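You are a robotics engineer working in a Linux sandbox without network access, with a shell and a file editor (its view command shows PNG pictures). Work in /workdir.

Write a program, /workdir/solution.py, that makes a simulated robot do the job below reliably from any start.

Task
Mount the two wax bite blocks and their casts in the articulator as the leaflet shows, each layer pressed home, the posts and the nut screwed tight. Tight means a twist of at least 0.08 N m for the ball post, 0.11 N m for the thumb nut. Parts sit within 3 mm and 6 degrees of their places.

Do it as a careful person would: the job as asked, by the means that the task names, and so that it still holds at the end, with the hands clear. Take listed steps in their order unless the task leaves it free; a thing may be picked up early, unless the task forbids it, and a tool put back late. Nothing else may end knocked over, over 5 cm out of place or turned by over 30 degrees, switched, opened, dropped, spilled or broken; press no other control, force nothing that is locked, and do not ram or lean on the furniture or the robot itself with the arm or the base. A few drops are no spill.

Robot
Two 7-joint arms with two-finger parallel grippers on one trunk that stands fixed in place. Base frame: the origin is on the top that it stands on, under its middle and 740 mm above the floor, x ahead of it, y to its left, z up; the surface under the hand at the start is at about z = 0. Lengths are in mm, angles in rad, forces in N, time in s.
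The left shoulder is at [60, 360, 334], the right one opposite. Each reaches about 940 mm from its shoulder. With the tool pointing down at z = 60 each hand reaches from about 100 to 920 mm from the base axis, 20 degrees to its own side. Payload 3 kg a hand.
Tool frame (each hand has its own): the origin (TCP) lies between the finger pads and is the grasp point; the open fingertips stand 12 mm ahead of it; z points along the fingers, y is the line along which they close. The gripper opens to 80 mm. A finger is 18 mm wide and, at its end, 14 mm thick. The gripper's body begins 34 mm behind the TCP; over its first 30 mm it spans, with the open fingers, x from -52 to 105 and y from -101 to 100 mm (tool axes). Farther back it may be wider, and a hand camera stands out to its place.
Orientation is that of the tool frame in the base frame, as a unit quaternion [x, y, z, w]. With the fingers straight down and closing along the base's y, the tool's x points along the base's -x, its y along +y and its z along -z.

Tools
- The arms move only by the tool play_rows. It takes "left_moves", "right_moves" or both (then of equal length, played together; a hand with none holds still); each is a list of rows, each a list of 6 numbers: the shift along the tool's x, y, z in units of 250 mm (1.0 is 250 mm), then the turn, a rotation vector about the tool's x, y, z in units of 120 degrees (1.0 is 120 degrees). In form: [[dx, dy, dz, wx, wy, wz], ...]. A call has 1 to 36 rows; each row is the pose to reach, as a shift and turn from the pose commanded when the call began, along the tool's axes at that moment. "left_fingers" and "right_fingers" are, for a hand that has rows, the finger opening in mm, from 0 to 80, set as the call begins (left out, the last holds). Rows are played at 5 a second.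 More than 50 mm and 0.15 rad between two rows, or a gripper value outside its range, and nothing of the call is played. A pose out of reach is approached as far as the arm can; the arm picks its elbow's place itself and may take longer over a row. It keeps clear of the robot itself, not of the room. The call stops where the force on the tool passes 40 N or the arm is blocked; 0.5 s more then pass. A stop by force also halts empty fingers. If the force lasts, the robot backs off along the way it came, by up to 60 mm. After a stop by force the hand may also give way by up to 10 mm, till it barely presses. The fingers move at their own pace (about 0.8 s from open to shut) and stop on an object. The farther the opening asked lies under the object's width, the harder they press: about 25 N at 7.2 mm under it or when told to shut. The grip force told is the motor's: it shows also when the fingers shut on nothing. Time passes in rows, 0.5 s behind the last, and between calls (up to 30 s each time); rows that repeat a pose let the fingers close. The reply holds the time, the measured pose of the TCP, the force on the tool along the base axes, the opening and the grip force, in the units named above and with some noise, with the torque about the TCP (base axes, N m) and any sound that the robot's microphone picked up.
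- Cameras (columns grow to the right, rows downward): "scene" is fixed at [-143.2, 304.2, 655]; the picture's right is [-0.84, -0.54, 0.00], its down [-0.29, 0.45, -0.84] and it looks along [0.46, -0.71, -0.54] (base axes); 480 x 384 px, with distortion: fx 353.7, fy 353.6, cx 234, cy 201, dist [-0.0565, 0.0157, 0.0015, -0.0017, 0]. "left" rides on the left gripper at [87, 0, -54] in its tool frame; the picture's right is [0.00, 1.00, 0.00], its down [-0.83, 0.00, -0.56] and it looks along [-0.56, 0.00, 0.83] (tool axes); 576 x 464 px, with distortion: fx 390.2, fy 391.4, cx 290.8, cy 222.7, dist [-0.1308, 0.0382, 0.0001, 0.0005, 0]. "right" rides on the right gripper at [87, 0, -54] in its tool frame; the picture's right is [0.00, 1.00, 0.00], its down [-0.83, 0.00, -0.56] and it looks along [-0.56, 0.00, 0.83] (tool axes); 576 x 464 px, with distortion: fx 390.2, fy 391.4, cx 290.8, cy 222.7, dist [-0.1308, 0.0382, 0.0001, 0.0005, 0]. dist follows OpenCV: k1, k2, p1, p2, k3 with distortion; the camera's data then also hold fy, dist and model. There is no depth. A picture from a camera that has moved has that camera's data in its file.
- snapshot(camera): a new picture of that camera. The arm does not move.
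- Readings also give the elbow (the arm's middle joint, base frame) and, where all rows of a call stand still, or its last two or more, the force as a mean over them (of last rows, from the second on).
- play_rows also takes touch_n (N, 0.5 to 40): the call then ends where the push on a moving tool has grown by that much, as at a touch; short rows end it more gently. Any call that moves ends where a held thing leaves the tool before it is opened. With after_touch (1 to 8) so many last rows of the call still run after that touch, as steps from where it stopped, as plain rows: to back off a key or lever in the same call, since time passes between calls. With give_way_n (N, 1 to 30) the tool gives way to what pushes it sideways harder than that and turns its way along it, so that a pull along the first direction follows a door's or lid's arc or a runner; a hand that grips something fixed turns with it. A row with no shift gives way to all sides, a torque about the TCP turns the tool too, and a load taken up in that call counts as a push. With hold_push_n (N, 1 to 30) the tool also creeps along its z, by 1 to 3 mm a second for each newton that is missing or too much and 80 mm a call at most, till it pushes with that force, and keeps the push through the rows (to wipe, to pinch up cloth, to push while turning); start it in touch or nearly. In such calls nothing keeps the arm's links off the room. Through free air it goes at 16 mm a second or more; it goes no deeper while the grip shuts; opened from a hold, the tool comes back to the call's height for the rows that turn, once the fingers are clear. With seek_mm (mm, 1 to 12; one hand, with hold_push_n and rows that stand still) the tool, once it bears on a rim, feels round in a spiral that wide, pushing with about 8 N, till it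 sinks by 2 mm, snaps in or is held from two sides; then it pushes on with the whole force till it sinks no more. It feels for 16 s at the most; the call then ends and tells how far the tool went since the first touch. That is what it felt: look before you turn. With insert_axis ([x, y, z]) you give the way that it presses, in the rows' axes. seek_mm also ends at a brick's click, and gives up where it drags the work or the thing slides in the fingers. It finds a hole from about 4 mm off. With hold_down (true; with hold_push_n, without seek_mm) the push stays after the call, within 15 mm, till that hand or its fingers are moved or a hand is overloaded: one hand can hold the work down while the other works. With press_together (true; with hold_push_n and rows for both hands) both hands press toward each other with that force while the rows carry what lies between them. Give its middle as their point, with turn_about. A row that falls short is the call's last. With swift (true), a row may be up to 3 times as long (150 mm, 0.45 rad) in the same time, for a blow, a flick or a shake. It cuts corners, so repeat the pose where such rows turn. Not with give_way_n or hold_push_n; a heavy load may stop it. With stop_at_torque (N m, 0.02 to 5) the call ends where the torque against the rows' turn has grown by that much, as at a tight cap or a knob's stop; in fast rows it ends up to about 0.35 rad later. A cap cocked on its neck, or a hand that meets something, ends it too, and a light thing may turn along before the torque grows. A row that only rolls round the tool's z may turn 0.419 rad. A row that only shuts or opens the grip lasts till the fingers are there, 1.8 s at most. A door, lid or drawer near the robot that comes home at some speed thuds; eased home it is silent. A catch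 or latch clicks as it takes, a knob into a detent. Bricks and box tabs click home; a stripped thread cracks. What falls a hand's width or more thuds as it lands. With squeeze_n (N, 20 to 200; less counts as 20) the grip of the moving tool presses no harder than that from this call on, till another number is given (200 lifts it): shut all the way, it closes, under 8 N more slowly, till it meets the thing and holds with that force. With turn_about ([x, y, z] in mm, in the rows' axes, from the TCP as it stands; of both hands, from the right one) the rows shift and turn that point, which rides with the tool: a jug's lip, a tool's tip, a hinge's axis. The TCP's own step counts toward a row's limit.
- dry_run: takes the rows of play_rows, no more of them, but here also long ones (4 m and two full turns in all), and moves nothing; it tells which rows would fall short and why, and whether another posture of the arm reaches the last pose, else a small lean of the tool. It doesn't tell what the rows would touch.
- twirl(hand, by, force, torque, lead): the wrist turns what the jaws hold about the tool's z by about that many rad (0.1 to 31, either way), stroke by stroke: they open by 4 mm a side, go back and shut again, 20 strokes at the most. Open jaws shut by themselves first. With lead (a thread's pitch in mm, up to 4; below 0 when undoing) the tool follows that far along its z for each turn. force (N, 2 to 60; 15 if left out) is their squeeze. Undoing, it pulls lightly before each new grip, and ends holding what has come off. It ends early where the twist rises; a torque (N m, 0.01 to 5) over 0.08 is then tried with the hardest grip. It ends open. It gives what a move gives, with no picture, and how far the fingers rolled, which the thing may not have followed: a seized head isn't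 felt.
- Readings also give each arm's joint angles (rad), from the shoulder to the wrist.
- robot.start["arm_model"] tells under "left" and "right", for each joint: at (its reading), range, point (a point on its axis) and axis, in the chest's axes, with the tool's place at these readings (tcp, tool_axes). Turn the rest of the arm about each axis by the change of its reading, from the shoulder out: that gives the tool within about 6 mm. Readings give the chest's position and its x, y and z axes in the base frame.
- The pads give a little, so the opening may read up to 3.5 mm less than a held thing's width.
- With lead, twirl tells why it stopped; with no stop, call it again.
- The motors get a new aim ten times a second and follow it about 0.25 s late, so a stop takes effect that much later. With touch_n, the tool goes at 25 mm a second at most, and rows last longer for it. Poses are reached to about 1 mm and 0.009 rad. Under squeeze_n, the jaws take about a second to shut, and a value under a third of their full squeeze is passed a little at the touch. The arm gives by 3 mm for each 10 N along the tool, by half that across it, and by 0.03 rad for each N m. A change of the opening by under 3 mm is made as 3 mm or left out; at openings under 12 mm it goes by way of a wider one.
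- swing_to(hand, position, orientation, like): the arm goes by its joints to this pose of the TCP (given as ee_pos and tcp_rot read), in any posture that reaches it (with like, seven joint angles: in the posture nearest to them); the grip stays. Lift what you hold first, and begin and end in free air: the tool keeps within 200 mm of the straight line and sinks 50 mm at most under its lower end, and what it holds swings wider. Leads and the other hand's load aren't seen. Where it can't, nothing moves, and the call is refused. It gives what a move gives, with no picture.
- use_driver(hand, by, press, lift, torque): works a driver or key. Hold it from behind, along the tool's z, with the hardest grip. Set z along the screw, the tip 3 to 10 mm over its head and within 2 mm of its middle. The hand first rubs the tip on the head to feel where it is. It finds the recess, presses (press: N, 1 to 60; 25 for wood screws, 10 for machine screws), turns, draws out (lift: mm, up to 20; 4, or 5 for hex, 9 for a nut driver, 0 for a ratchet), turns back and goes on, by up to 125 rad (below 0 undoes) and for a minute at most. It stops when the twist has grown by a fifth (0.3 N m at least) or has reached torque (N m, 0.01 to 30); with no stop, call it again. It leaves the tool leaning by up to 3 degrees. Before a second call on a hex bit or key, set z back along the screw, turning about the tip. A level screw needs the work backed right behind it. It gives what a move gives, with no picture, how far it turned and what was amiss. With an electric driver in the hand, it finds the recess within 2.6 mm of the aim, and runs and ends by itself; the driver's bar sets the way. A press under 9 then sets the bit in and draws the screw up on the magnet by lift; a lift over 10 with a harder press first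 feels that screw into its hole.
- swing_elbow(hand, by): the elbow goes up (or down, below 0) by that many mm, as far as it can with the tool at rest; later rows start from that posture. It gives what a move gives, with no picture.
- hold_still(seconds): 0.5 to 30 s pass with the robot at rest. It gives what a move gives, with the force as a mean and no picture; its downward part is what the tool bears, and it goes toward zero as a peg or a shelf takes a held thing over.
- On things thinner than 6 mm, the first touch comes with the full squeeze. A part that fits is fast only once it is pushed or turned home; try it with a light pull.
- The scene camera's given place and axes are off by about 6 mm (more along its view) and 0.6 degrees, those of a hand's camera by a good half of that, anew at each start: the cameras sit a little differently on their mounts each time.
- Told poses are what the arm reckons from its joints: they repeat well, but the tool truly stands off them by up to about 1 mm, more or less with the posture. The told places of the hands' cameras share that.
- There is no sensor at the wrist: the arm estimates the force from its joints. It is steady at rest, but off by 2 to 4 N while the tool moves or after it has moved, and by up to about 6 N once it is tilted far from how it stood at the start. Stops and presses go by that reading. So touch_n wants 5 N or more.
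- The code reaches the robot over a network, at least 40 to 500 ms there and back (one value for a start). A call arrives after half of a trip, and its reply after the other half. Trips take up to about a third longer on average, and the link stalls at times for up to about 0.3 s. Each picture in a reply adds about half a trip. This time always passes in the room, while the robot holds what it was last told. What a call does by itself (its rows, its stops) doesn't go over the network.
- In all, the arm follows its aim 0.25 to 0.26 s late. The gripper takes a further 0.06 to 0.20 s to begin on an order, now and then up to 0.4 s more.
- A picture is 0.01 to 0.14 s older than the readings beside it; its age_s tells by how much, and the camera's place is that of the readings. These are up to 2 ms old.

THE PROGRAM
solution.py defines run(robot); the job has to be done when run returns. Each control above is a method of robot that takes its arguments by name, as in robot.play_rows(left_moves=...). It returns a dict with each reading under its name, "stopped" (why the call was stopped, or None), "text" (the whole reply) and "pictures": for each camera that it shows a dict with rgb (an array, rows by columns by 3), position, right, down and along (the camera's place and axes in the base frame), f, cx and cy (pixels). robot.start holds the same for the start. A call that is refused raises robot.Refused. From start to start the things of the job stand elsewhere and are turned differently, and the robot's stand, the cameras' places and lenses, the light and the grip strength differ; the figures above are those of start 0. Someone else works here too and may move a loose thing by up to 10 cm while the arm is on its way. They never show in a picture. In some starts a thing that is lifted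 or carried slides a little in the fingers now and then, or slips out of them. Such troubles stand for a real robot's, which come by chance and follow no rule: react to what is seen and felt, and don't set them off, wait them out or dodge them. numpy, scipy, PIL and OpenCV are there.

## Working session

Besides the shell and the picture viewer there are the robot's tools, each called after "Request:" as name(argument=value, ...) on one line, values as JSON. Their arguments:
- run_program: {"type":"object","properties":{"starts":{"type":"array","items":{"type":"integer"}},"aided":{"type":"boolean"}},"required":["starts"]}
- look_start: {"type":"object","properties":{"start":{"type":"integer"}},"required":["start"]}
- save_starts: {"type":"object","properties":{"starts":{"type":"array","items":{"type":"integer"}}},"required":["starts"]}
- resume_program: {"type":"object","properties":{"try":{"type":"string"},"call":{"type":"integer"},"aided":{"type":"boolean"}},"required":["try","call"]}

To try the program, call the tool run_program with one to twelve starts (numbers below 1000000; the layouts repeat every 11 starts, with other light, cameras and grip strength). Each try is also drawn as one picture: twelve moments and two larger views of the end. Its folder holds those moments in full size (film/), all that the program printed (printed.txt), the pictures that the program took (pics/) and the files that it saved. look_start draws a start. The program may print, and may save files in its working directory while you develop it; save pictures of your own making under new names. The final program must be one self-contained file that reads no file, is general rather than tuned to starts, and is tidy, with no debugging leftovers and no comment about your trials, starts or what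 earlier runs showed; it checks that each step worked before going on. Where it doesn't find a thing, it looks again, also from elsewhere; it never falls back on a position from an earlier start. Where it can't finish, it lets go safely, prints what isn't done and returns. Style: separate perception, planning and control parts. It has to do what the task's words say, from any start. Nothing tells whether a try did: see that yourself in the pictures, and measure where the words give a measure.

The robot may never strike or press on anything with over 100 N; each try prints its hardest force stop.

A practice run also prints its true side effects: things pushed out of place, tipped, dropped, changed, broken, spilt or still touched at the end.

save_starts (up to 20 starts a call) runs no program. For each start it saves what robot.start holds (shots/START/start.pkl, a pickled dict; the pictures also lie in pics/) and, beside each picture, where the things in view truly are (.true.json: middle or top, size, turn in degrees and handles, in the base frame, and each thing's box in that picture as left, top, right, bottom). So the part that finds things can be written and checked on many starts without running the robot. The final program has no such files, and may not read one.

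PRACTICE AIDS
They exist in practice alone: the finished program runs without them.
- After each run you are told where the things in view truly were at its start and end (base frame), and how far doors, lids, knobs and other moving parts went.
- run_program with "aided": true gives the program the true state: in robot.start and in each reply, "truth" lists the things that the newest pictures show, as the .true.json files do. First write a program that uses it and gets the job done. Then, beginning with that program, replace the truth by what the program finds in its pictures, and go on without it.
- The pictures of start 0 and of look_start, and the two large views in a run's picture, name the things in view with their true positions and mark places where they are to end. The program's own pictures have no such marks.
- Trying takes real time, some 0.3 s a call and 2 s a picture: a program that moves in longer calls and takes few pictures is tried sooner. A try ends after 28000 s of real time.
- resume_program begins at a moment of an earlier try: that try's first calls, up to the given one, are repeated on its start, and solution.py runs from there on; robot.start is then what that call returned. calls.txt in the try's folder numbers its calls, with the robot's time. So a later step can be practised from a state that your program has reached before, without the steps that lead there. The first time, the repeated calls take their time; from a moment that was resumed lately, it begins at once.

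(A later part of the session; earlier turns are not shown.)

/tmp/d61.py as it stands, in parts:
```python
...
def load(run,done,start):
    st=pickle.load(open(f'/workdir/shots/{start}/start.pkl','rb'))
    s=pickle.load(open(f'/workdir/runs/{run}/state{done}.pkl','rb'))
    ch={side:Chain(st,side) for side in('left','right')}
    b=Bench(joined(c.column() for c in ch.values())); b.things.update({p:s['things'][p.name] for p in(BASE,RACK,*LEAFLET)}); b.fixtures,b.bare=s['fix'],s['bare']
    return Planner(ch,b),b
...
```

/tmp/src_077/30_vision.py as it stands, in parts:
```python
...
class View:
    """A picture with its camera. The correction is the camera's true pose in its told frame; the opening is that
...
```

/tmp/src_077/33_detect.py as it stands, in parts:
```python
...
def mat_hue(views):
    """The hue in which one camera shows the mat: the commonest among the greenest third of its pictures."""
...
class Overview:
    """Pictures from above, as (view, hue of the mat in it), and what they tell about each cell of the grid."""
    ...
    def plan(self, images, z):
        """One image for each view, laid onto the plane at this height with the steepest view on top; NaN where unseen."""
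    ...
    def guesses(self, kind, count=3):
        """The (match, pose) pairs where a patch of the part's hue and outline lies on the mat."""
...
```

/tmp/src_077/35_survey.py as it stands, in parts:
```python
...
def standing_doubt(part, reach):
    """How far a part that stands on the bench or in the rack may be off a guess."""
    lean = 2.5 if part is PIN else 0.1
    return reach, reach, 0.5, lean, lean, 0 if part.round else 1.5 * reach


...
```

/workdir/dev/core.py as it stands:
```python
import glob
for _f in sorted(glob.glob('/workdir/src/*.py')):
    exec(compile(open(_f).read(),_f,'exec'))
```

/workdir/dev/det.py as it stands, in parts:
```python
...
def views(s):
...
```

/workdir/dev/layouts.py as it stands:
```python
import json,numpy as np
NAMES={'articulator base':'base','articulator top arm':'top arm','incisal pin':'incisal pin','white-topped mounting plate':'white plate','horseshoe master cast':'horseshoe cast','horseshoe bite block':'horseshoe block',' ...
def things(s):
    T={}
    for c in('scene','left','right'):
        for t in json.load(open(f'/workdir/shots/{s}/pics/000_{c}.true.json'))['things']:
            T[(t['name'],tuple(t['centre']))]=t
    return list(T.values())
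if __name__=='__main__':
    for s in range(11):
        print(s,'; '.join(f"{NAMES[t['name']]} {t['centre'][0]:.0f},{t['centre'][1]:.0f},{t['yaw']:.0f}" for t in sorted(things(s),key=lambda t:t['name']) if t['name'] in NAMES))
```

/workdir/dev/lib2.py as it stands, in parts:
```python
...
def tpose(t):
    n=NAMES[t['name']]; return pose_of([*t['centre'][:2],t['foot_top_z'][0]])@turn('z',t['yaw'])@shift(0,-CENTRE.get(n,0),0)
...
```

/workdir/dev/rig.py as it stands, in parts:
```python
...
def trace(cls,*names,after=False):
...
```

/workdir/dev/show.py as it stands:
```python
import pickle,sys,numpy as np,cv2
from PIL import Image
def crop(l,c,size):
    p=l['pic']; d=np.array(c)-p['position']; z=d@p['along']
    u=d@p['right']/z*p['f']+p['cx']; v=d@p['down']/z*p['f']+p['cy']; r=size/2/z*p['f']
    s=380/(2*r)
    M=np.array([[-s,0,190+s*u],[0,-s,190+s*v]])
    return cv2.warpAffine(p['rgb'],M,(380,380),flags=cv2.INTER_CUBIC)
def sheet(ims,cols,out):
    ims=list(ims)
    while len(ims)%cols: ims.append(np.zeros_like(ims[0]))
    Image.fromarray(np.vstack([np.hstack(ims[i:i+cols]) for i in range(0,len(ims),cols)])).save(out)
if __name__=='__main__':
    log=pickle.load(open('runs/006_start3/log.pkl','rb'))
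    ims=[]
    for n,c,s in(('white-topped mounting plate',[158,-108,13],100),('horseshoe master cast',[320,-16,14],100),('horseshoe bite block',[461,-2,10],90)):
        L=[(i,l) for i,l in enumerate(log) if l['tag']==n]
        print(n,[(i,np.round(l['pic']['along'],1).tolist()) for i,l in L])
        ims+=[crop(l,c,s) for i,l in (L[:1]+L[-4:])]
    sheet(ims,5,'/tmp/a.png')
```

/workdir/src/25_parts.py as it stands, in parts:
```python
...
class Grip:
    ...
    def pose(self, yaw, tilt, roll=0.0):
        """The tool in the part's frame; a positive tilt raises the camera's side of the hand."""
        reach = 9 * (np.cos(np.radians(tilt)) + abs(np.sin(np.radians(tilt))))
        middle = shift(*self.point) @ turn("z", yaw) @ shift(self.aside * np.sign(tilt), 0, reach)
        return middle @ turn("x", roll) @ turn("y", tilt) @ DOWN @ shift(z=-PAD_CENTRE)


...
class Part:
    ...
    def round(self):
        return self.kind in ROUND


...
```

```bash
cd /workdir; cat src/30_vision.py
```

```text
# ----------------------------------------------------------------------------------------------
# Perception, part 1: pictures, and the fit of a mesh to the edges in them
# ----------------------------------------------------------------------------------------------

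CAMERA_MOUNT = pose_of((87.0, 0.0, -54.0), Rotation.from_matrix(
    [[0, -0.8266, -0.5628], [1, 0, 0], [0, -0.5628, 0.8266]]).as_matrix())


class View:
    """A picture with its camera. The correction is the camera's true pose in its told frame; the opening is that
    of the fingers which show in it."""

    def __init__(self, picture, correction, opening):
        axes = np.array([picture["right"], picture["down"], picture["along"]], float).T
        told = pose_of(picture["position"], Rotation.from_matrix(axes).as_matrix())
        self.camera = told @ correction
        self.tool = told @ inverse(CAMERA_MOUNT)
        self.opening = opening
        self.rgb = np.asarray(picture["rgb"])[..., :3].astype(np.float32)
        self.focal = np.array([picture["f"], picture.get("fy", picture["f"])], float)
        self.centre = np.array([picture["cx"], picture["cy"]], float)
        self.lens = np.array(picture.get("dist", np.zeros(5)), float)
        self.size = np.array(self.rgb.shape[1::-1])
        self.tones = cv2.GaussianBlur(np.sqrt(self.rgb + 8) * 20, (0, 0), 0.6)

    def project(self, points):
        local = apply(inverse(self.camera), points)
        x, y = np.moveaxis(np.clip(local[..., :2] / np.maximum(local[..., 2:], 1.0), -1.5, 1.5), -1, 0)
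        k1, k2, p1, p2, k3 = self.lens
        r2 = x * x + y * y
        radial = 1 + r2 * (k1 + r2 * (k2 + r2 * k3))
        bent = np.stack([x * radial + 2 * p1 * x * y + p2 * (r2 + 2 * x * x),
                         y * radial + 2 * p2 * x * y + p1 * (r2 + 2 * y * y)], -1)
        return bent * self.focal + self.centre

    def rays(self, pixels):
        matrix = np.array([[self.focal[0], 0, self.centre[0]], [0, self.focal[1], self.centre[1]], [0, 0, 1]])
        flat = cv2.undistortPoints(np.asarray(pixels, float).reshape(-1, 1, 2), matrix, self.lens)[:, 0]
        return unit(np.c_[flat, np.ones(len(flat))] @ self.camera[:3, :3].T)

    def on_plane(self, pixels, z):
        rays, origin = self.rays(pixels), self.camera[:3, 3]
        return origin + rays * ((z - origin[2]) / np.minimum(rays[:, 2:], -1e-3))

    def inside(self, pixels, margin=3):
        return ((pixels >= margin) & (pixels <= self.size - 1 - margin)).all(-1)

    def hidden(self, points, bodies):
        """Which points have one of the (mesh, pose) bodies between them and the camera."""
        origin = self.camera[:3, 3]
        rays = (points - origin).astype(np.float32)
        limit = 1 + 0.6 / np.linalg.norm(rays, axis=1, keepdims=True)
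        hidden = np.zeros(len(points), bool)
        for mesh, pose in bodies:
            corners = (apply(pose, mesh.points) - origin)[mesh.faces]
            corners = corners[np.linalg.det(corners) < -1e-3]
            a, b, c = (rays @ row.T for row in np.linalg.inv(corners).astype(np.float32).transpose(2, 0, 1))
            hidden |= ((np.minimum(np.minimum(a, b), c) > 0) & (a + b + c > limit)).any(1)
        return hidden


def sample(image, pixels):
    pixels = pixels.astype(np.float32)
    return cv2.remap(image, pixels[..., 0], pixels[..., 1], cv2.INTER_LINEAR, borderMode=cv2.BORDER_REPLICATE)


@dataclass
class Outline:
    """Points on the edges of a mesh that a view should show."""
    edges: np.ndarray
    shares: np.ndarray
    points: np.ndarray
    pixels: np.ndarray
    normals: np.ndarray


def outline(view, mesh, pose, others=(), spacing=4.0):
    eye = apply(inverse(pose), view.camera[:3, 3])
    facing = (((eye - mesh.points[mesh.faces[:, 0]]) * mesh.normals).sum(1) > 0)[mesh.edge_faces]
    edges = mesh.edges[(facing[:, 0] != facing[:, 1]) | (mesh.creases & facing.all(1))]
    ends = view.project(apply(pose, mesh.points))[edges]
    lengths = np.linalg.norm(ends[:, 1] - ends[:, 0], axis=1)
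    reached = np.cumsum(lengths)
    spacing = min(spacing, reached[-1] / 24)
    marks = np.arange(spacing / 2, reached[-1], spacing)
    index = np.searchsorted(reached, marks)
    edges, shares = edges[index], (1 - (reached[index] - marks) / lengths[index])[:, None]
    first, second = mesh.points[edges].transpose(1, 0, 2)
    points = first + shares * (second - first)
    pixels = view.project(apply(pose, points))
    along = unit(view.project(apply(pose, points + unit(second - first) * 0.2)) - pixels)
    keep = view.inside(pixels, 4)
    keep[keep] = ~view.hidden(apply(pose, points[keep]), [(mesh, pose), *others])
    return Outline(edges[keep], shares[keep], points[keep], pixels[keep], along[keep, ::-1] * (1, -1))


def edge_profiles(view, pixels, normals, reach):
    """Strength of the edge across each normal, at whole pixel offsets from -reach to reach."""
    across = pixels[:, None] + normals[:, None] * np.arange(-reach - 1, reach + 2)[:, None]
    along = (normals[:, ::-1] * (1, -1))[:, None]
    tones = sum(sample(view.tones, across + along * step) for step in (-1.5, 0, 1.5)) / 3
    slope = (tones[:, 2:] - tones[:, :-2]) / 2
    grey = slope.mean(-1, keepdims=True)
    strength = np.sqrt(grey[..., 0] ** 2 + 3 * ((slope - grey) ** 2).mean(-1))
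    return strength * view.inside(across[:, 1:-1], 1)


def edge_peaks(profiles):
    """Offsets, to a fraction of a pixel, and weights (0 to 1) of the edges in the profiles."""
    left, middle, right = profiles[:, :-2], profiles[:, 1:-1], profiles[:, 2:]
    peak = (middle > left) & (middle >= right)
    fraction = np.where(peak, (left - right) / np.minimum(2 * (left - 2 * middle + right), -1e-6), 0)
    offsets = np.arange(middle.shape[1]) - middle.shape[1] // 2 + fraction
    nearby = maximum_filter1d(middle, 7, axis=1)
    return offsets, peak * middle ** 2 / (middle ** 2 + 9) * middle / np.maximum(nearby, 1e-6)


def nudge(step):
    """Pose of a small step: three shifts, then three turns in degrees."""
    return pose_of(step[:3], spin(np.radians(step[3:])))


@dataclass
class Fit:
    pose: np.ndarray
    support: float = 0.0
    count: int = 0
    spread: np.ndarray = field(default_factory=lambda: np.full(6, np.inf))


def fit_edges(scenes, pose, doubt, frame=None, search=True):
    """Move a mesh from a guessed pose onto the edges of the pictures.

    A scene is (view, mesh, bodies that may hide it). Doubt is the standard deviation of the guess for
    three shifts and three turns in the given frame, by default the mesh's own.
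    """
    frame = pose if frame is None else frame
    local, doubt = inverse(frame) @ pose, np.maximum(np.asarray(doubt, float), 1e-4)

    def measure(step, reach, spacing):
        moved, slopes, profiles = frame @ nudge(step) @ local, [], []
        for view, mesh, others in scenes:
            line = outline(view, mesh, moved, others, spacing)
            if len(line.points):
                poses = [frame @ nudge(step + 0.01 * way) @ local for way in np.eye(6)]
                moves = np.stack([view.project(apply(p, line.points)) - line.pixels for p in poses], 1) / 0.01
                slopes.append((moves * line.normals[:, None]).sum(-1) * doubt)
                span = reach or int(np.clip(2.5 * np.linalg.norm(slopes[-1], axis=1).max(), 8, 60))
                profiles.append(edge_profiles(view, line.pixels, line.normals, span))
        if sum(map(len, slopes)) < 12:
            return None, None
        width = max(profile.shape[1] for profile in profiles)
        return np.vstack(slopes), np.vstack([np.pad(p, ((0, 0), ((width - p.shape[1]) // 2,) * 2)) for p in profiles])

    step = np.zeros(6)
    for stage, widths in enumerate(((3.0, 2.0, 1.5), (1.5, 1.0, 1.0), (1.0, 0.8, 0.8))):
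        if stage == 0 and search:
            slopes, profiles = measure(step, None, 6.0)
            if slopes is None:
                return Fit(pose)
            step = doubt * search_edges(slopes, edge_peaks(profiles)[1])
        slopes, profiles = measure(step, 9, 3.0)
        if slopes is None:
            return Fit(pose)
        change, support, covariance = settle_edges(slopes, *edge_peaks(profiles), step / doubt, widths)
        step = step + doubt * change
    return Fit(rigid(frame @ nudge(step) @ local), support, len(slopes), doubt * np.sqrt(np.diag(covariance)))


def search_edges(slopes, weights):
    """The step, in units of doubt, that brings most outline points onto edges; found by a narrowing random search."""
    random, middle, rows = np.random.default_rng(0), weights.shape[1] // 2, np.arange(len(weights))
    best, sway = np.zeros((1, 6)), np.median(np.linalg.norm(slopes, axis=1))
    for scale, tries in ((1.2, 4000), (0.35, 60), (0.12, 60), (0.05, 60)):
        blur = float(np.clip(0.3 * scale * sway, 1.0, 4.0))
        merit = np.minimum(gaussian_filter1d(weights ** 2, blur, axis=1, mode="constant") * blur * 2.5, 1.0)
        steps = np.vstack([best, (best[:, None] + scale * random.standard_normal((len(best), tries, 6))).reshape(-1, 6)])
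        columns = np.clip(np.rint(steps @ slopes.T).astype(int) + middle, 0, 2 * middle)
        score = merit[rows, columns].mean(1) - 0.004 * (steps ** 2).sum(1)
        best = steps[np.argsort(-score)[:30]]
    return best[0]


def settle_edges(slopes, offsets, weights, start, widths):
    """Least squares with soft matches between outline points and edges, in units of doubt."""
    change = np.zeros(6)
    for width in np.repeat(widths, 3):
        match = weights * np.exp(-0.5 * ((offsets - (slopes @ change)[:, None]) / width) ** 2)
        found = match.sum(1)
        target = (match * offsets).sum(1) / np.maximum(found, 1e-9)
        trust = found / (found + 0.25) / max(1.0, len(slopes) / 60) / (0.6 * width) ** 2
        normal = slopes.T @ (slopes * trust[:, None]) + np.eye(6)
        change = np.linalg.solve(normal, slopes.T @ (trust * target) - start)
    near = np.abs(offsets - (slopes @ change)[:, None]) < 1.5
    return change, float((weights * near).max(1).mean()), np.linalg.inv(normal)
```

```bash
cd /workdir; cat > /tmp/sv.py <<'E'
import sys,pickle; sys.path.insert(0,'/workdir/dev')
from core import *
def shots(run,idx):
    L=pickle.load(open(f'/workdir/runs/{run}/log.pkl','rb'))
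    V=[(L[i]['side'],View(L[i]['pic'],L[i]['cor'],L[i]['w'])) for i in idx]
    mats={s:mat_hue([v for t,v in V if t==s]) for s in {s for s,_ in V}}
    return [(v,mats[s]) for s,v in V],L
if __name__=='__main__':
    S,L=shots('073_start61',range(6,12)); print([(l['n'],l['side']) for l in L[:14]])
    O=Overview(S)
    for m,g in O.guesses('thumb nut',6):
        f=O.fit(NUT.mesh,g,standing_doubt(NUT,3)); print(round(m,2),g[:2,3],round(f.support,2),f.count)
    from show import sheet
    sheet([L[i]['pic']['rgb'][...,:3] for i in (6,8,9,7)],2,'/tmp/a.png')
    print([ (t['name'],t['centre']) for i in range(6,12) for t in L[i]['truth'] if 'nut' in t['name']])
E
python3 /tmp/sv.py
```

```text
[(6, 'left'), (8, 'left'), (10, 'left'), (12, 'right'), (14, 'right'), (16, 'right'), (18, 'left'), (20, 'left'), (22, 'left'), (25, 'right'), (27, 'right'), (29, 'right'), (33, 'left'), (40, 'left')]
0.79 [432. 130.] 0.43 93
0.79 [432. 758.] 0.44 46
0.65 [370. 686.] 0.45 46
0.63 [374. 306.] 0.33 89
0.62 [370. 204.] 0.42 92
0.58 [374. 584.] 0.43 87
[('thumb nut', [227.0, -4.0, 8.0]), ('thumb nut', [227.0, -4.0, 8.0]), ('wing nut', [439.0, 390.0, 19.0]), ('thumb nut', [227.0, -4.0, 8.0]), ('wing nut', [439.0, 500.0, 19.0]), ('thumb nut', [227.0, -4.0, 8.0]), ('thumb nut', [227.0, -4.0, 8.0]), ('thumb nut', [227.0, -4.0, 8.0])]
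```

View /tmp/a.png

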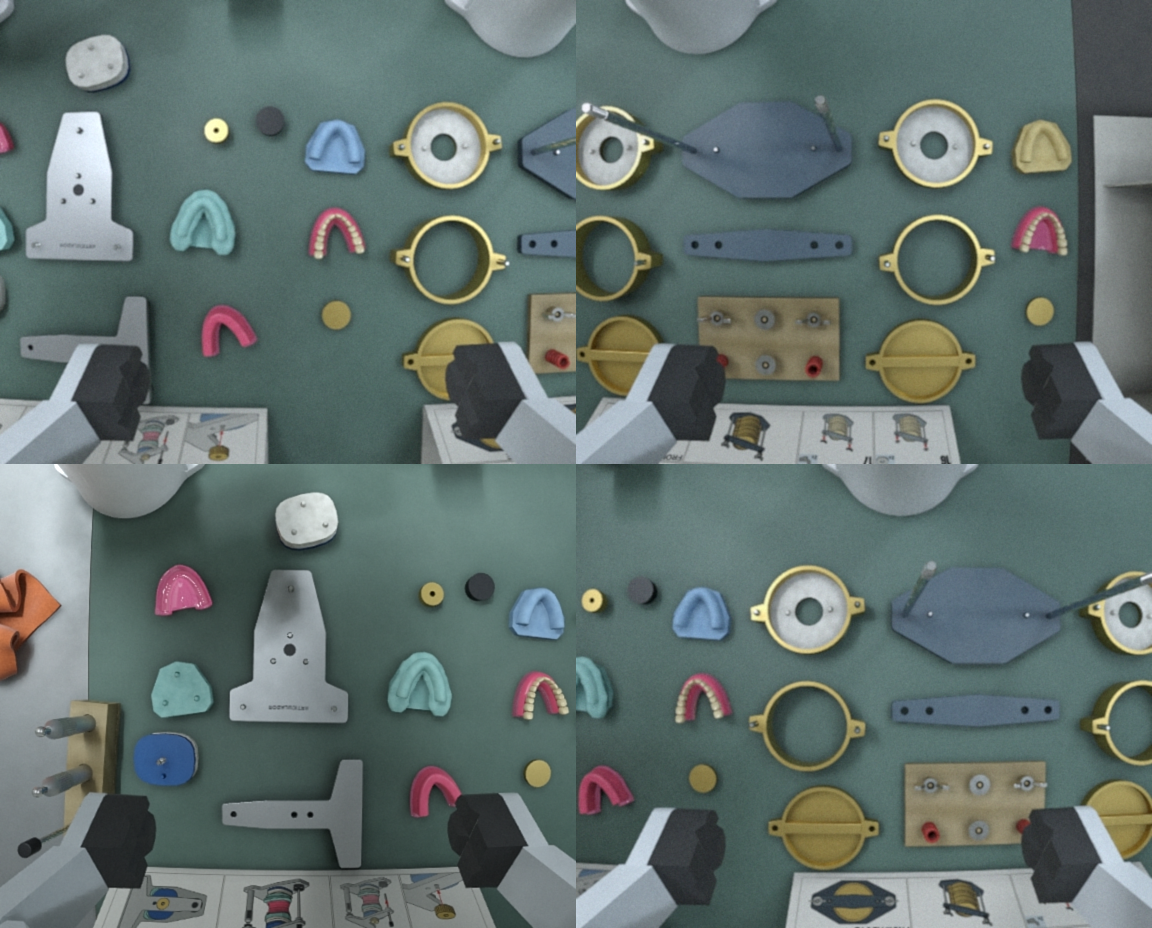

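```bash
cd /workdir; cat > /tmp/drops.py <<'E'
import glob,re,pickle,os
n=0
for d in sorted(glob.glob('/workdir/runs/*')):
    try: L=open(d+'/trace.txt').read().splitlines()
    except: continue
    full=any('survey ()' in l for l in L[:12]); n+=full
    if not full: continue
    last=''; hist=[]
    takes=sum(' take ' in l for l in L)
    out=[]
    for i,l in enumerate(L):
        if ' take ' in l: last=l
        if 'held thing left' in l or 'slipped out' in l and not any('held thing left' in x for x in L[max(0,i-6):i]):
            k=int(l[1:].split()[0]); t=int(re.search(r' (\d+)s\]',l).group(1)); t0=int(re.search(r' (\d+)s\]',last).group(1))
            name=re.search(r'take (.*?) [lr] ',last).group(1); res=''
            try:
                G=pickle.load(open(d+'/log.pkl','rb')); key=name.split()[0] if 'post' not in name else 'ball post'
                key={'horseshoe':'horseshoe '+('master' if 'cast' in name else 'bite'),'incisal':name,'top':'top arm'}.get(key,key)
                ts=[t for g in G if g['n']>k for t in (g['truth'] or []) if key in t['name']][:2]
                res=[(t['centre'],t.get('tilt')) for t in ts]
            except Exception as e: res='?'
            out.append(f"   {name} after {t-t0}s {'thud' if 'thud' in l else ''} {last.split(name)[1]} {res}")
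    print(d.split('/')[-1],takes,end='; ' if not out else '\n'); 
    for o in out: print(o)
print(n)
E
python3 /tmp/drops.py
```

```text
032_start22 25; 032_start23 14; 032_start24 11
   white-topped plate after 38s   l w58 y0 t0 r0 [([148.0, -39.0, 13.0], 0), ([148.0, -39.0, 13.0], 0)]
032_start27 12; 034_start40 7; 034_start44 15; 034_start46 12; 034_start49 12; 040_start41 2; 040_start42 2; 040_start43 1
   incisal pin after 63s thud  l w14 y260 t-7 r0 ?
040_start45 2; 040_start47 2; 040_start48 2; 040_start50 2; 040_start51 2; 043_start52 17
   palate bite block after 40s   r w62 y90 t18 r0 [([399.0, -476.0, 86.0], 0), ([399.0, -476.0, 86.0], 0)]
043_start53 14; 043_start54 15
   top arm after 28s   l w32 y270 t0 r0 [([474.0, -159.0, 9.0], 0), ([474.0, -159.0, 9.0], 0)]
   incisal pin after 44s thud  l w14 y220 t-7 r0 [([226.0, -292.0, 5.0], 88), ([226.0, -292.0, 5.0], 88)]
043_start55 16; 043_start56 12; 043_start57 13; 043_start58 14; 043_start59 11; 073_start60 7
   first ball post after 90s thud  l w18 y50 t10 r0 [([361.0, -248.0, 9.0], 90), ([320.0, -378.0, 64.0], 0)]
073_start61 20
   top arm after 38s   l w32 y270 t0 r7 [([412.0, 23.0, 9.0], 0), ([412.0, 23.0, 9.0], 0)]
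073_start62 13; 073_start63 14; 073_start64 19
   top arm after 28s thud  l w32 y270 t0 r0 [([141.0, -120.0, 9.0], 0), ([141.0, -120.0, 9.0], 0)]
073_start65 19; 073_start66 14; 073_start67 13; 078_start60 7; 078_start63 10; 078_start64 6; 078_start65 7; 078_start66 11; 078_start67 8
   blue-topped plate after 19s   l w58 y0 t0 r0 [([387.0, -298.0, 19.0], 0), ([387.0, -298.0, 19.0], 0)]
38
```

```bash
cd /workdir; sed -n '/===== thumb/,$p' runs/073_start63/trace.txt | grep -v 'fit \|mounted_hold' | cut -c1-330 | head -70
```

```text
[534 1350s] ===== thumb nut
[534 1350s] towards_mounting thumb nut . -> <thumb nut 0.7 r w26 y330 t26 r0 > r w26 y70 t26 r0 @[ 396.6 -476.2  136.2  -88.8    0. ]>
[534 1350s] take thumb nut r w26 y330 t26 r0
[542 1376s]    grasp w=23.2 f=43.6
[546 1384s] put_on r w26 y70 t26 r0
[554 1396s]    ! heard: pop
[557 1401s]    press over floor 11.7:-0(1) 10.9:0(2) 10.9:2(1) 10.8:5(1) 10.5:10(1)
[558 1402s] lower [ 397.9 -476.7  155.8  -20.8  154.9] -> 7.51
[561 1408s] inspect thumb nut [ 0.3 -0.3  6.3 96.5  1.1]
[561 1408s] tighten thumb nut
[561 1408s] turning thumb nut . -> (r w26 y60 t0 r0, 80)
[564 1412s] stack [ 0.4 -0.4  1.4 -0.1  0. ] TRUE horb -0,-1,-1 y0 | palb -0,-1,-0 y1 | keyc 0,-1,-0 y0 | blup 0,-1,1 y0 | topa -1,-0,0 y0
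[581 1503s]    ! fingers rolled: 0.541 | strokes: 1 | stopped: it has come off its thread and is still held
[588 1537s]    ! heard: pop | fingers rolled: 1.396 | strokes: 2 | stopped: it has come off its thread and is still held
[589 1540s]    ! heard: snap
[593 1560s]    ! fingers rolled: 1.047 | strokes: 1 | stopped: it has come off its thread and is still held
[602 1606s]    ! fingers rolled: 1.047 | strokes: 1 | stopped: it has come off its thread and is still held
[619 1696s]    ! fingers rolled: 0.541 | strokes: 1 | stopped: it has come off its thread and is still held
[622 1706s]    ! fingers rolled: 1.047 | strokes: 1 | stopped: it has come off its thread and is still held
[631 1760s]    ! fingers rolled: 0.838 | strokes: 2 | stopped: the twist at the wrist rose to the torque asked for
[633 1763s] inspect thumb nut [ 0.1 -0.1  0.8 -0.8  1.3]
[633 1763s] stack [ 0.4 -0.2  1.6  0.6  0. ] TRUE horb -0,-1,-1 y0 | palb -0,-1,-0 y1 | keyc 0,-1,-0 y0 | blup 0,-1,0 y1 | topa -0,-1,0 y1
[633 1763s] press_home thumb nut
[637 1774s] inspect thumb nut [ 0.1 -0.1  0.8 -1.6  0.7]
[648 1794s]    ! heard: snap, pop, pop
[652 1800s]    ! stopped in row 2 (right hand): the force on the tool passed its limit at 54 N (the readings are from after the stop); the commanded pose is now the measured one
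[652 1800s]    press over floor 14.6:-0(1) 13.4:-1(1) 11.9:-1(0) 10.9:-0(1) 9.8:-0(1) 9.6:1(1) 9.5:4(0) 9.4:7(1) 9.6:10(1) 8.5:8(3) 8.4:13(2) 8.2:15(5) 8.3:18(5) 8.4:-2(1)
[653 1802s]    ! heard: snap
[655 1805s] inspect thumb nut [-0.4 -0.5  1.  -0.8  0.7]
[657 1805s] inspect thumb nut [-0.4 -0.5  1.1 -0.8  0.7]
[667 1830s]    ! heard: pop
[671 1836s]    ! stopped in row 3 (right hand): the force on the tool passed its limit at 59 N (the readings are from after the stop); the commanded pose is now the measured one
[671 1836s]    press over floor 14.9:0(1) 13.1:1(0) 12.2:1(1) 11.1:1(1) 9.8:0(1) 9.6:2(2) 9.6:5(3) 9.6:8(4) 9.5:2(0) 9.2:12(4) 9.5:15(5) 9.1:17(4) 9.1:-1(1)
[672 1838s]    ! heard: snap
[674 1841s] inspect thumb nut [-0.3 -0.5  1.  -0.8  0.8]
[676 1841s] inspect thumb nut [-0.3 -0.5  1.  -0.8  0.9]
[686 1866s]    ! heard: pop
[687 1867s]    ! heard: pop
[688 1869s]    ! heard: snap, snap, snap
[688 1869s]    press over floor 14.9:-0(1) 13.1:0(1) 12.3:-1(2) 11.3:-1(2) 9.7:-0(2) 9.6:2(2) 9.5:5(2) 9.5:7(1) 9.2:8(1) 9.3:12(2) 10.1:18(1)
[689 1871s]    ! heard: pop
[691 1874s] inspect thumb nut [-0.4 -0.3  1.  -0.6  0.8]
[693 1874s] inspect thumb nut [-0.4 -0.2  1.  -0.6  0.9]
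[704 1900s]    ! heard: snap, pop
[707 1904s]    press over floor 14.8:0(0) 14.0:0(1) 12.4:0(0) 11.5:0(0) 10.2:-0(1) 9.6:2(1) 9.6:6(2) 9.5:9(3) 9.5:11(0) 9.9:13(1) 9.9:18(2) 9.9:20(2) 9.9:21(0)
[711 1910s]    ! heard: pop, pop
[713 1914s]    ! heard: snap, snap
[720 1926s] inspect thumb nut [-0.2  0.   0.8 -0.8  0.7]
[722 1926s] inspect thumb nut [-0.1  0.1  0.8 -0.8  0.7]
[737 1958s]    ! heard: pop, pop | stopped in row 3 (right hand): the force on the tool passed its limit at 68 N (the readings are from after the stop); the commanded pose is now the measured one
[737 1958s]    press over floor 14.3:-0(1) 13.2:0(1) 12.2:0(1) 10.6:1(2) 9.8:0(2) 9.5:2(2) 9.5:6(2) 9.5:9(2) 9.5:13(1) 9.4:16(3) 9.4:18(2) 9.4:20(1) 9.4:22(1) 8.5:2(2)
[738 1961s]    ! heard: snap, snap
[740 1964s] inspect thumb nut [-0.2  0.   1.  -0.6  0.7]
[742 1964s] inspect thumb nut [-0.2  0.   0.9 -0.6  0.6]
[754 1990s]    ! heard: snap
[754 1990s]    press over floor 14.7:1(0) 13.6:0(1) 12.1:0(1) 11.3:-0(2) 10.3:0(2) 9.9:3(3) 9.9:6(4) 9.9:7(2) 9.9:10(2) 9.8:15(4) 9.5:16(5)
[757 1996s] inspect thumb nut [-0.3 -0.   0.9 -0.6  0.6]
[757 1996s] TRUE whip 0,-0,-0 y0 | horc 0,-0,-0 y1 | horb -0,-1,-0 y0 | palb -0,-0,-0 y-1 | keyc 0,-0,1 y0 | blup 0,-0,0 y0 | posp 0,0,-0 | posp 0,-0,-0 | inct -0,-0,-0 | topa -1,1,0 y0 | thun 0,-0,0 loose 0
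[757 1996s] ===== incisal pin
[757 1996s] towards_mounting incisal pin . -> <incisal pin 0.4 r w14 y220 t18 r0 > r w14 y70 t18 r0 @[ 330.3 -477.3   26.4  -89.2    0. ]>
[757 1996s] take incisal pin r w14 y220 t18 r0
[764 2020s]    grasp w=12.6 f=44.3
[768 2028s] put_on r w14 y70 t18 r0
[782 2050s]    press over floor 8.0:1(1) 6.4:-0(0) 5.3:0(0) 4.2:-0(0) 2.9:-0(0) 2.1:-0(1) 0.8:-0(1) -0.4:-1(2)
[789 2068s]    press over floor 5.7:0(1) 4.4:0(1) 3.1:-0(0) 2.2:-0(1) 2.2:3(1) 2.2:5(2)
[790 2069s] lower [ 330.5 -476.8  155.4  -15.7  161.7] -> -0.78
[793 2074s] inspect incisal pin [   0.9    0.6   -2.7 -150.1    0.5]
[793 2074s] press_home thumb nut
[793 2074s] TRUE whip 0,-0,-0 y0 | horc 0,-0,-0 y1 | horb -0,-1,-0 y0 | palb -0,-1,-0 y-1 | keyc 0,-0,1 y0 | blup 0,-0,0 y0 | posp 0,0,-0 | posp 0,-0,-0 | inct -0,-0,-0 | topa -1,1,0 y0 | thun 0,-0,0 | incp -0,-0,-0 loose 0
```

```bash
cd /workdir; cat > /tmp/st.py <<'E'
import glob,re,collections
S=collections.defaultdict(list)
for d in sorted(glob.glob('/workdir/runs/0[347]*')):
    try: L=open(d+'/trace.txt').read().splitlines()
    except: continue
    part=None;tilt=None
    for i,l in enumerate(L):
        m=re.search(r'===== (.*)',l)
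        if m: part=m.group(1).replace('first ','').replace('second ','')
        m=re.search(r'put_on .* t(-?\d+)',l)
        if m: tilt=m.group(1)
        m=re.search(r'\] lower .* -> (-?[\d.]+)',l)
        if m and part in('thumb nut','ball post','top arm','incisal pin'):
            ins=next((re.search(r'inspect .*\[(.*)\]',x).group(1).split()[2] for x in L[i+1:i+6] if 'inspect' in x),'')
            S[part].append(f"{float(m.group(1)):.1f}"+(f'/{ins}' if part=='thumb nut' else '')+(f't{tilt}' if tilt!='0' else ''))
for k,v in S.items(): print(k,' '.join(v))
E
python3 /tmp/st.py
```

```text
ball post 3.0t-7 4.2t10 3.2t-7 5.2t10 3.8t-14 3.7t10 10.3t-14 3.5t-14 3.8t10 3.6t-14 4.0t10 3.3t-14 10.1t10 3.2t10 3.2t-14 3.2t-14 2.6t-14 3.0t10 10.3t-14 3.0t-14 3.2t10 3.5t-14 3.4t-14 3.9t-7 11.2t10 4.6t10 3.6t-14 4.4t10 3.4t-14 11.1t10 10.8t10 11.0t10 3.2t-14 4.0t-14 3.0t-14 3.8t10 3.0t-14 4.2t10 11.0t10 10.7t10 10.8t10 2.8t-14 3.1t-14 3.4t-14 3.9t10
top arm 2.3 3.2t-7 -0.1 -0.4 0.1 -0.3 0.5 0.3 -0.3 0.4 -0.0 -0.2 0.8 0.3 0.5 16.7 16.8 16.9 17.0 16.7 16.6 16.6 16.8 16.6 16.8 16.8 16.8 16.8 16.9 17.2 16.9 17.1 17.2 17.1 16.7 17.4 -0.1t18
thumb nut 7.0/ 6.6/ 6.5/6.6t33 7.3/6.4 6.9/6.5 6.4/6.6t-26 7.1/6.7 6.7/6.8 7.4/6.8t33 6.6/6.5 7.0/6.4 6.9/6.9 6.8/6.3 7.5/6.3t26 9.3/
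incisal pin 0.8t-14 4.3t-7 54.7t18 108.7t18 108.9t18 108.0t18 108.2t18 108.0t18 108.9t18 106.8t18 -0.4t18 107.9t10 109.1t10 109.0t10 108.8t18 -1.1t18 110.4 110.3 110.2 109.6t18 109.3t18 108.8t18 109.0t18 109.0t18 -0.6t18 -0.3t-7 0.7t-7 0.5t-7 0.2 -0.8t18
```

```bash
cd /workdir; cat > dev/surveys.py <<'E'
"""Collects the overview pictures of all surveys in past runs."""
import sys,pickle,glob,re,os; sys.path.insert(0,'/workdir/dev')
from core import *
def collect():
    out=[]
    for d in sorted(glob.glob('/workdir/runs/*')):
        try: T=open(d+'/trace.txt').read().splitlines(); L=pickle.load(open(d+'/log.pkl','rb'))
        except Exception: continue
        seen=set()
        for l in T:
            m=re.match(r'\[(\d+) \d+s\] survey \((.*)\)',l)
            if not m: continue
            done=len([x for x in m.group(2).split(', ') if x]); n=int(m.group(1))
            if done in seen: continue
            seen.add(done); S=[x for x in L if x['n']>n][:6]
            if len(S)==6 and all(x['pic']['position'][2]>400 for x in S) and 'cor' in S[0]:
                truth={}
                for x in S:
                    for t in x['truth'] or []: truth[(t['name'],tuple(np.round(np.array(t['centre'])/8)))]=t
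                out.append(dict(run=os.path.basename(d),done=done,looks=[{k:x[k] for k in('side','pic','cor','w')} for x in S],truth=list(truth.values())))
    pickle.dump(out,open('/tmp/surveys.pkl','wb')); return out
def overview(s):
    V=[(x['side'],View(x['pic'],x['cor'],x['w'])) for x in s['looks']]
    mats={k:mat_hue([v for t,v in V if t==k]) for k in {k for k,_ in V}}
    return Overview([(v,mats[k]) for k,v in V])
if __name__=='__main__':
    o=collect(); print(len(o),' '.join(f"{s['run'][:3]}/{s['run'][9:]}:{s['done']}{'' if s['truth'] else '?'}" for s in o))
E
python3 dev/surveys.py; cat src/10_geometry.py | grep -n 'def \|^class \|^import\|^from' | cut -c1-140; sed -n 1,30p dev/lib2.py | cut -c1-220
```

```text
63 032/22:0 032/23:0 032/23:3 032/23:11 032/24:0 032/24:3 032/27:0 032/27:11 034/40:0 034/40:6 034/44:0 034/44:11 034/46:0 034/46:10 034/49:0 034/49:7 034/49:10 040/45:0 040/50:0 043/52:0 043/52:3 043/52:11 043/53:0 043/53:11 043/54:0 043/54:9 043/54:11 043/55:0 043/55:11 043/56:0 043/56:10 043/57:0 043/57:10 043/58:0 043/59:0 043/59:7 073/60:0 073/60:6 073/61:0 073/61:10 073/62:0 073/62:3 073/63:0 073/64:0 073/64:6 073/64:9 073/65:0 073/65:10 073/66:0 073/66:4 073/67:0 073/67:4 078/60:0 078/60:1 078/63:0 078/63:3 078/63:5 078/64:0 078/65:0 078/66:0 078/66:1 078/67:0 078/67:5
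1:import contextlib
2:import functools
3:import itertools
4:import re
5:from dataclasses import dataclass, field, replace
7:import cv2
8:import numpy as np
9:from scipy.interpolate import CubicSpline
10:from scipy.ndimage import gaussian_filter1d, maximum_filter1d
11:from scipy.spatial.distance import cdist
12:from scipy.spatial.transform import Rotation
19:def pose_of(position=(0, 0, 0), rotation=None):
27:def shift(x=0.0, y=0.0, z=0.0):
34:def spin(vector):
39:def spin_of(rotation):
43:def turn(axis, degrees):
47:def inverse(pose):
51:def rigid(pose):
56:def apply(pose, points):
60:def yaw_of(pose):
64:def lean_of(pose):
68:def level(pose):
72:def at_height(pose, z):
76:def above(pose, height):
80:def wrap(degrees):
84:def unit(vectors):
88:def distance(a, b):
92:def angle(a, b):
96:def between(a, b, share):
101:class Mesh:
106:    def __init__(self, *lofts):
124:    def _shell(loft):
136:def mirrored(half):
142:def rounded(outline, radius):
149:def prism(outline, levels):
154:def slab(outline, bottom, top, hub):
159:def lathe(profile, x=0.0, y=0.0, sides=20):
166:def block(x, y, z):
170:def sweep(half_arch, section, end=1.0, stations=21, swell=0.0):
183:def surface_balls(mesh):
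192:def placed_balls(mesh, pose):
197:def joined(groups):
import sys,time,pickle; sys.path.insert(0,'/workdir/dev')
from core import *
from layouts import NAMES
np.set_printoptions(precision=1,suppress=True,linewidth=200)
CENTRE={'base':-5,'top arm':-2.5,'horseshoe cast':-1,'keyed cast':-1,'horseshoe block':2,'palate block':2}
import os
_n=int(os.getcwd().split('start')[-1].split('_')[0]) if 'start' in os.getcwd() else 3; START=_n if os.path.exists(f'/workdir/shots/{_n}') else _n%11
def tpose(t):
    n=NAMES[t['name']]; return pose_of([*t['centre'][:2],t['foot_top_z'][0]])@turn('z',t['yaw'])@shift(0,-CENTRE.get(n,0),0)
def xyzr(p): r=np.degrees(spin_of(p)); return np.r_[p[:3,3],r]
KNOWN=('time','left','right','chest','stops so far')
def extra(t): return ' | '.join(l for l in t.split('\n') if not l.startswith(KNOWN) or 'out of reach' in l)
class Spy:
    """robot proxy that keeps truth and pictures"""
    def __init__(s,r): s.r=r; s.start=dict(pickle.load(open('/workdir/shots/%d/start.pkl'%START,'rb')),**{k:v for k,v in r.start.items() if v is not None}); s.Refused=r.Refused; s.T={}; s.pics=[]; s.take(r.start); s.last
    def take(s,o):
        posts=[t for t in o.get('truth',[]) if t['name']=='ball post']
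        if posts: s.posts=posts
        for t in o.get('truth',[]):
            if t['name'] in NAMES: s.T[NAMES[t['name']]]=t
    def __getattr__(s,n):
        f=getattr(s.r,n)
        def g(**k):
            o=f(**k); s.take(o); s.last=o
            if 'time' in o: s.time=o['time']
            return o
        return g
class Lab:
    def __init__(s,robot,cal=None):
        s.r=Spy(robot); s.arms={k:Arm(s.r,k) for k in('left','right')}; s.views=[]
```

```bash
cd /workdir; cat > /tmp/ev.py <<'E'
import sys,pickle,time; sys.path.insert(0,'/workdir/dev')
from surveys import *
from lib2 import NAMES,tpose
from multiprocessing import Pool
S=[s for s in pickle.load(open('/tmp/surveys.pkl','rb')) if s['truth']]
def one(s):
    O=overview(s); out=[]
    for sh in O.shares:
        sh['brass']=sh['brass']+sh['wood']
    for part in LEAFLET[s['done']:]:
        if part.kind in RACK_HOLES: continue
        tr=[tpose(t) for t in s['truth'] if NAMES.get(t['name'])==part.kind]
        if not tr or tr[0][2,3]>5: continue
        rows=[]
        for m,g in O.guesses(part.kind,5):
            f=O.fit(part.mesh,g,standing_doubt(part,3)); rows.append((m,f.support,np.linalg.norm(f.pose[:2,3]-tr[0][:2,3])<5,f.pose[:2,3].round()))
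        out.append((part.kind,s['run'],s['done'],rows))
    return out
if __name__=='__main__':
    cv2.setNumThreads(1)
    with Pool(2) as p: R=sum(p.map(one,S),[])
    pickle.dump(R,open('/tmp/ev.pkl','wb'))
    for k in dict.fromkeys(r[0] for r in R):
        T=[max([(m+s,m,s,r[1],r[2]) for m,s,ok,_ in r[3] if ok],default=(0,0,0,r[1],r[2])) for r in R if r[0]==k]
        F=[max([(m+s,m,s,tuple(map(int,p))) for m,s,ok,p in r[3] if not ok],default=(0,0,0,0)) for r in R if r[0]==k]
        f=lambda x:f'{x[1]:.2f}+{x[2]:.2f} '+' '.join(map(str,x[3:]))
        print(k,len(T),'| true worst:',*map(f,sorted(T)[:2]),f'min s {min(t[2] for t in T):.2f}','| false best:',*map(f,sorted(F)[-2:]))
E
time OMP_NUM_THREADS=1 python3 /tmp/ev.py
```

```text
white plate 32 | true worst: 0.88+0.55 078_start67 0 0.88+0.56 073_start67 0 min s 0.55 | false best: 0.58+0.42 (577, -637) 0.57+0.46 (570, -642)
horseshoe cast 34 | true worst: 0.79+0.55 078_start67 0 0.78+0.56 073_start67 0 min s 0.55 | false best: 0.88+0.36 (338, -306) 0.87+0.40 (339, -283)
horseshoe block 34 | true worst: 0.87+0.61 078_start67 0 0.85+0.63 078_start65 0 min s 0.61 | false best: 0.70+0.60 (179, -600) 0.70+0.60 (180, -600)
palate block 38 | true worst: 0.83+0.62 078_start64 0 0.83+0.63 073_start64 0 min s 0.62 | false best: 0.62+0.77 (338, 755) 0.62+0.78 (335, 757)
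keyed cast 39 | true worst: 0.75+0.82 073_start65 0 0.75+0.83 032_start24 3 min s 0.80 | false best: 0.61+0.53 (240, -19) 0.64+0.51 (335, -6)
blue plate 43 | true worst: 0.85+0.79 032_start24 0 0.83+0.82 032_start27 0 min s 0.79 | false best: 0.00+0.00 0 0.00+0.00 0
incisal table 48 | true worst: 0.93+0.67 078_start65 0 0.94+0.69 073_start65 0 min s 0.67 | false best: 0.71+0.55 (412, -398) 0.70+0.56 (428, -97)
top arm 50 | true worst: 0.96+0.72 043_start53 0 0.91+0.82 034_start49 7 min s 0.72 | false best: 0.54+0.49 (497, -401) 0.53+0.52 (494, -400)
thumb nut 51 | true worst: 0.96+0.60 078_start67 0 0.96+0.61 073_start67 0 min s 0.60 | false best: 0.79+0.52 (378, 585) 0.80+0.52 (382, 583)
real	5m20.958s
user	10m7.531s
sys	0m13.204s
```

```bash
cd /workdir; cat > /tmp/ly.py <<'E'
import sys,pickle; sys.path.insert(0,'/workdir/dev')
from surveys import *
from show import sheet,crop
S=pickle.load(open('/tmp/surveys.pkl','rb')); ims=[]
for s in S:
    for t in s['truth']:
        if t['name'] in('ball post','incisal pin') and t['tilt']>30:
            print(s['run'],s['done'],t); O=overview(s); c=np.array(t['centre'])
            order=sorted(range(6),key=lambda i:np.linalg.norm(O.views[i].camera[:2,3]-c[:2]))[:2]
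            ims+=[crop(s['looks'][i],c,220) for i in order]
            p=1-O.plan([x['mat'] for x in O.shares],6); i,j=((c[:2]-GRID[0,0])/CELL).astype(int)
            ims.append(cv2.resize(np.dstack([np.nan_to_num(p[i-55:i+55,j-55:j+55])*255]*3).astype(np.uint8),(380,380),interpolation=0)[::-1,::-1])
sheet(ims,3,'/tmp/a.png')
E
python3 /tmp/ly.py
```

```text
034_start40 6 {'name': 'ball post', 'centre': [268.0, -381.0, 78.0], 'size': [18.0, 18.0, 116.0], 'yaw': 87.0, 'tilt': 37, 'foot_top_z': [25.0, 130.0]}
034_start44 11 {'name': 'incisal pin', 'centre': [278.0, -731.0, 25.0], 'size': [14.0, 14.0, 127.0], 'yaw': 51.0, 'tilt': 107, 'foot_top_z': [-2.0, 52.0]}
043_start59 7 {'name': 'ball post', 'centre': [213.0, -503.0, 9.0], 'size': [18.0, 18.0, 116.0], 'yaw': 109.0, 'tilt': 90, 'foot_top_z': [-2.0, 20.0]}
073_start60 6 {'name': 'ball post', 'centre': [361.0, -248.0, 9.0], 'size': [18.0, 18.0, 116.0], 'yaw': 135.0, 'tilt': 90, 'foot_top_z': [-2.0, 20.0]}
```

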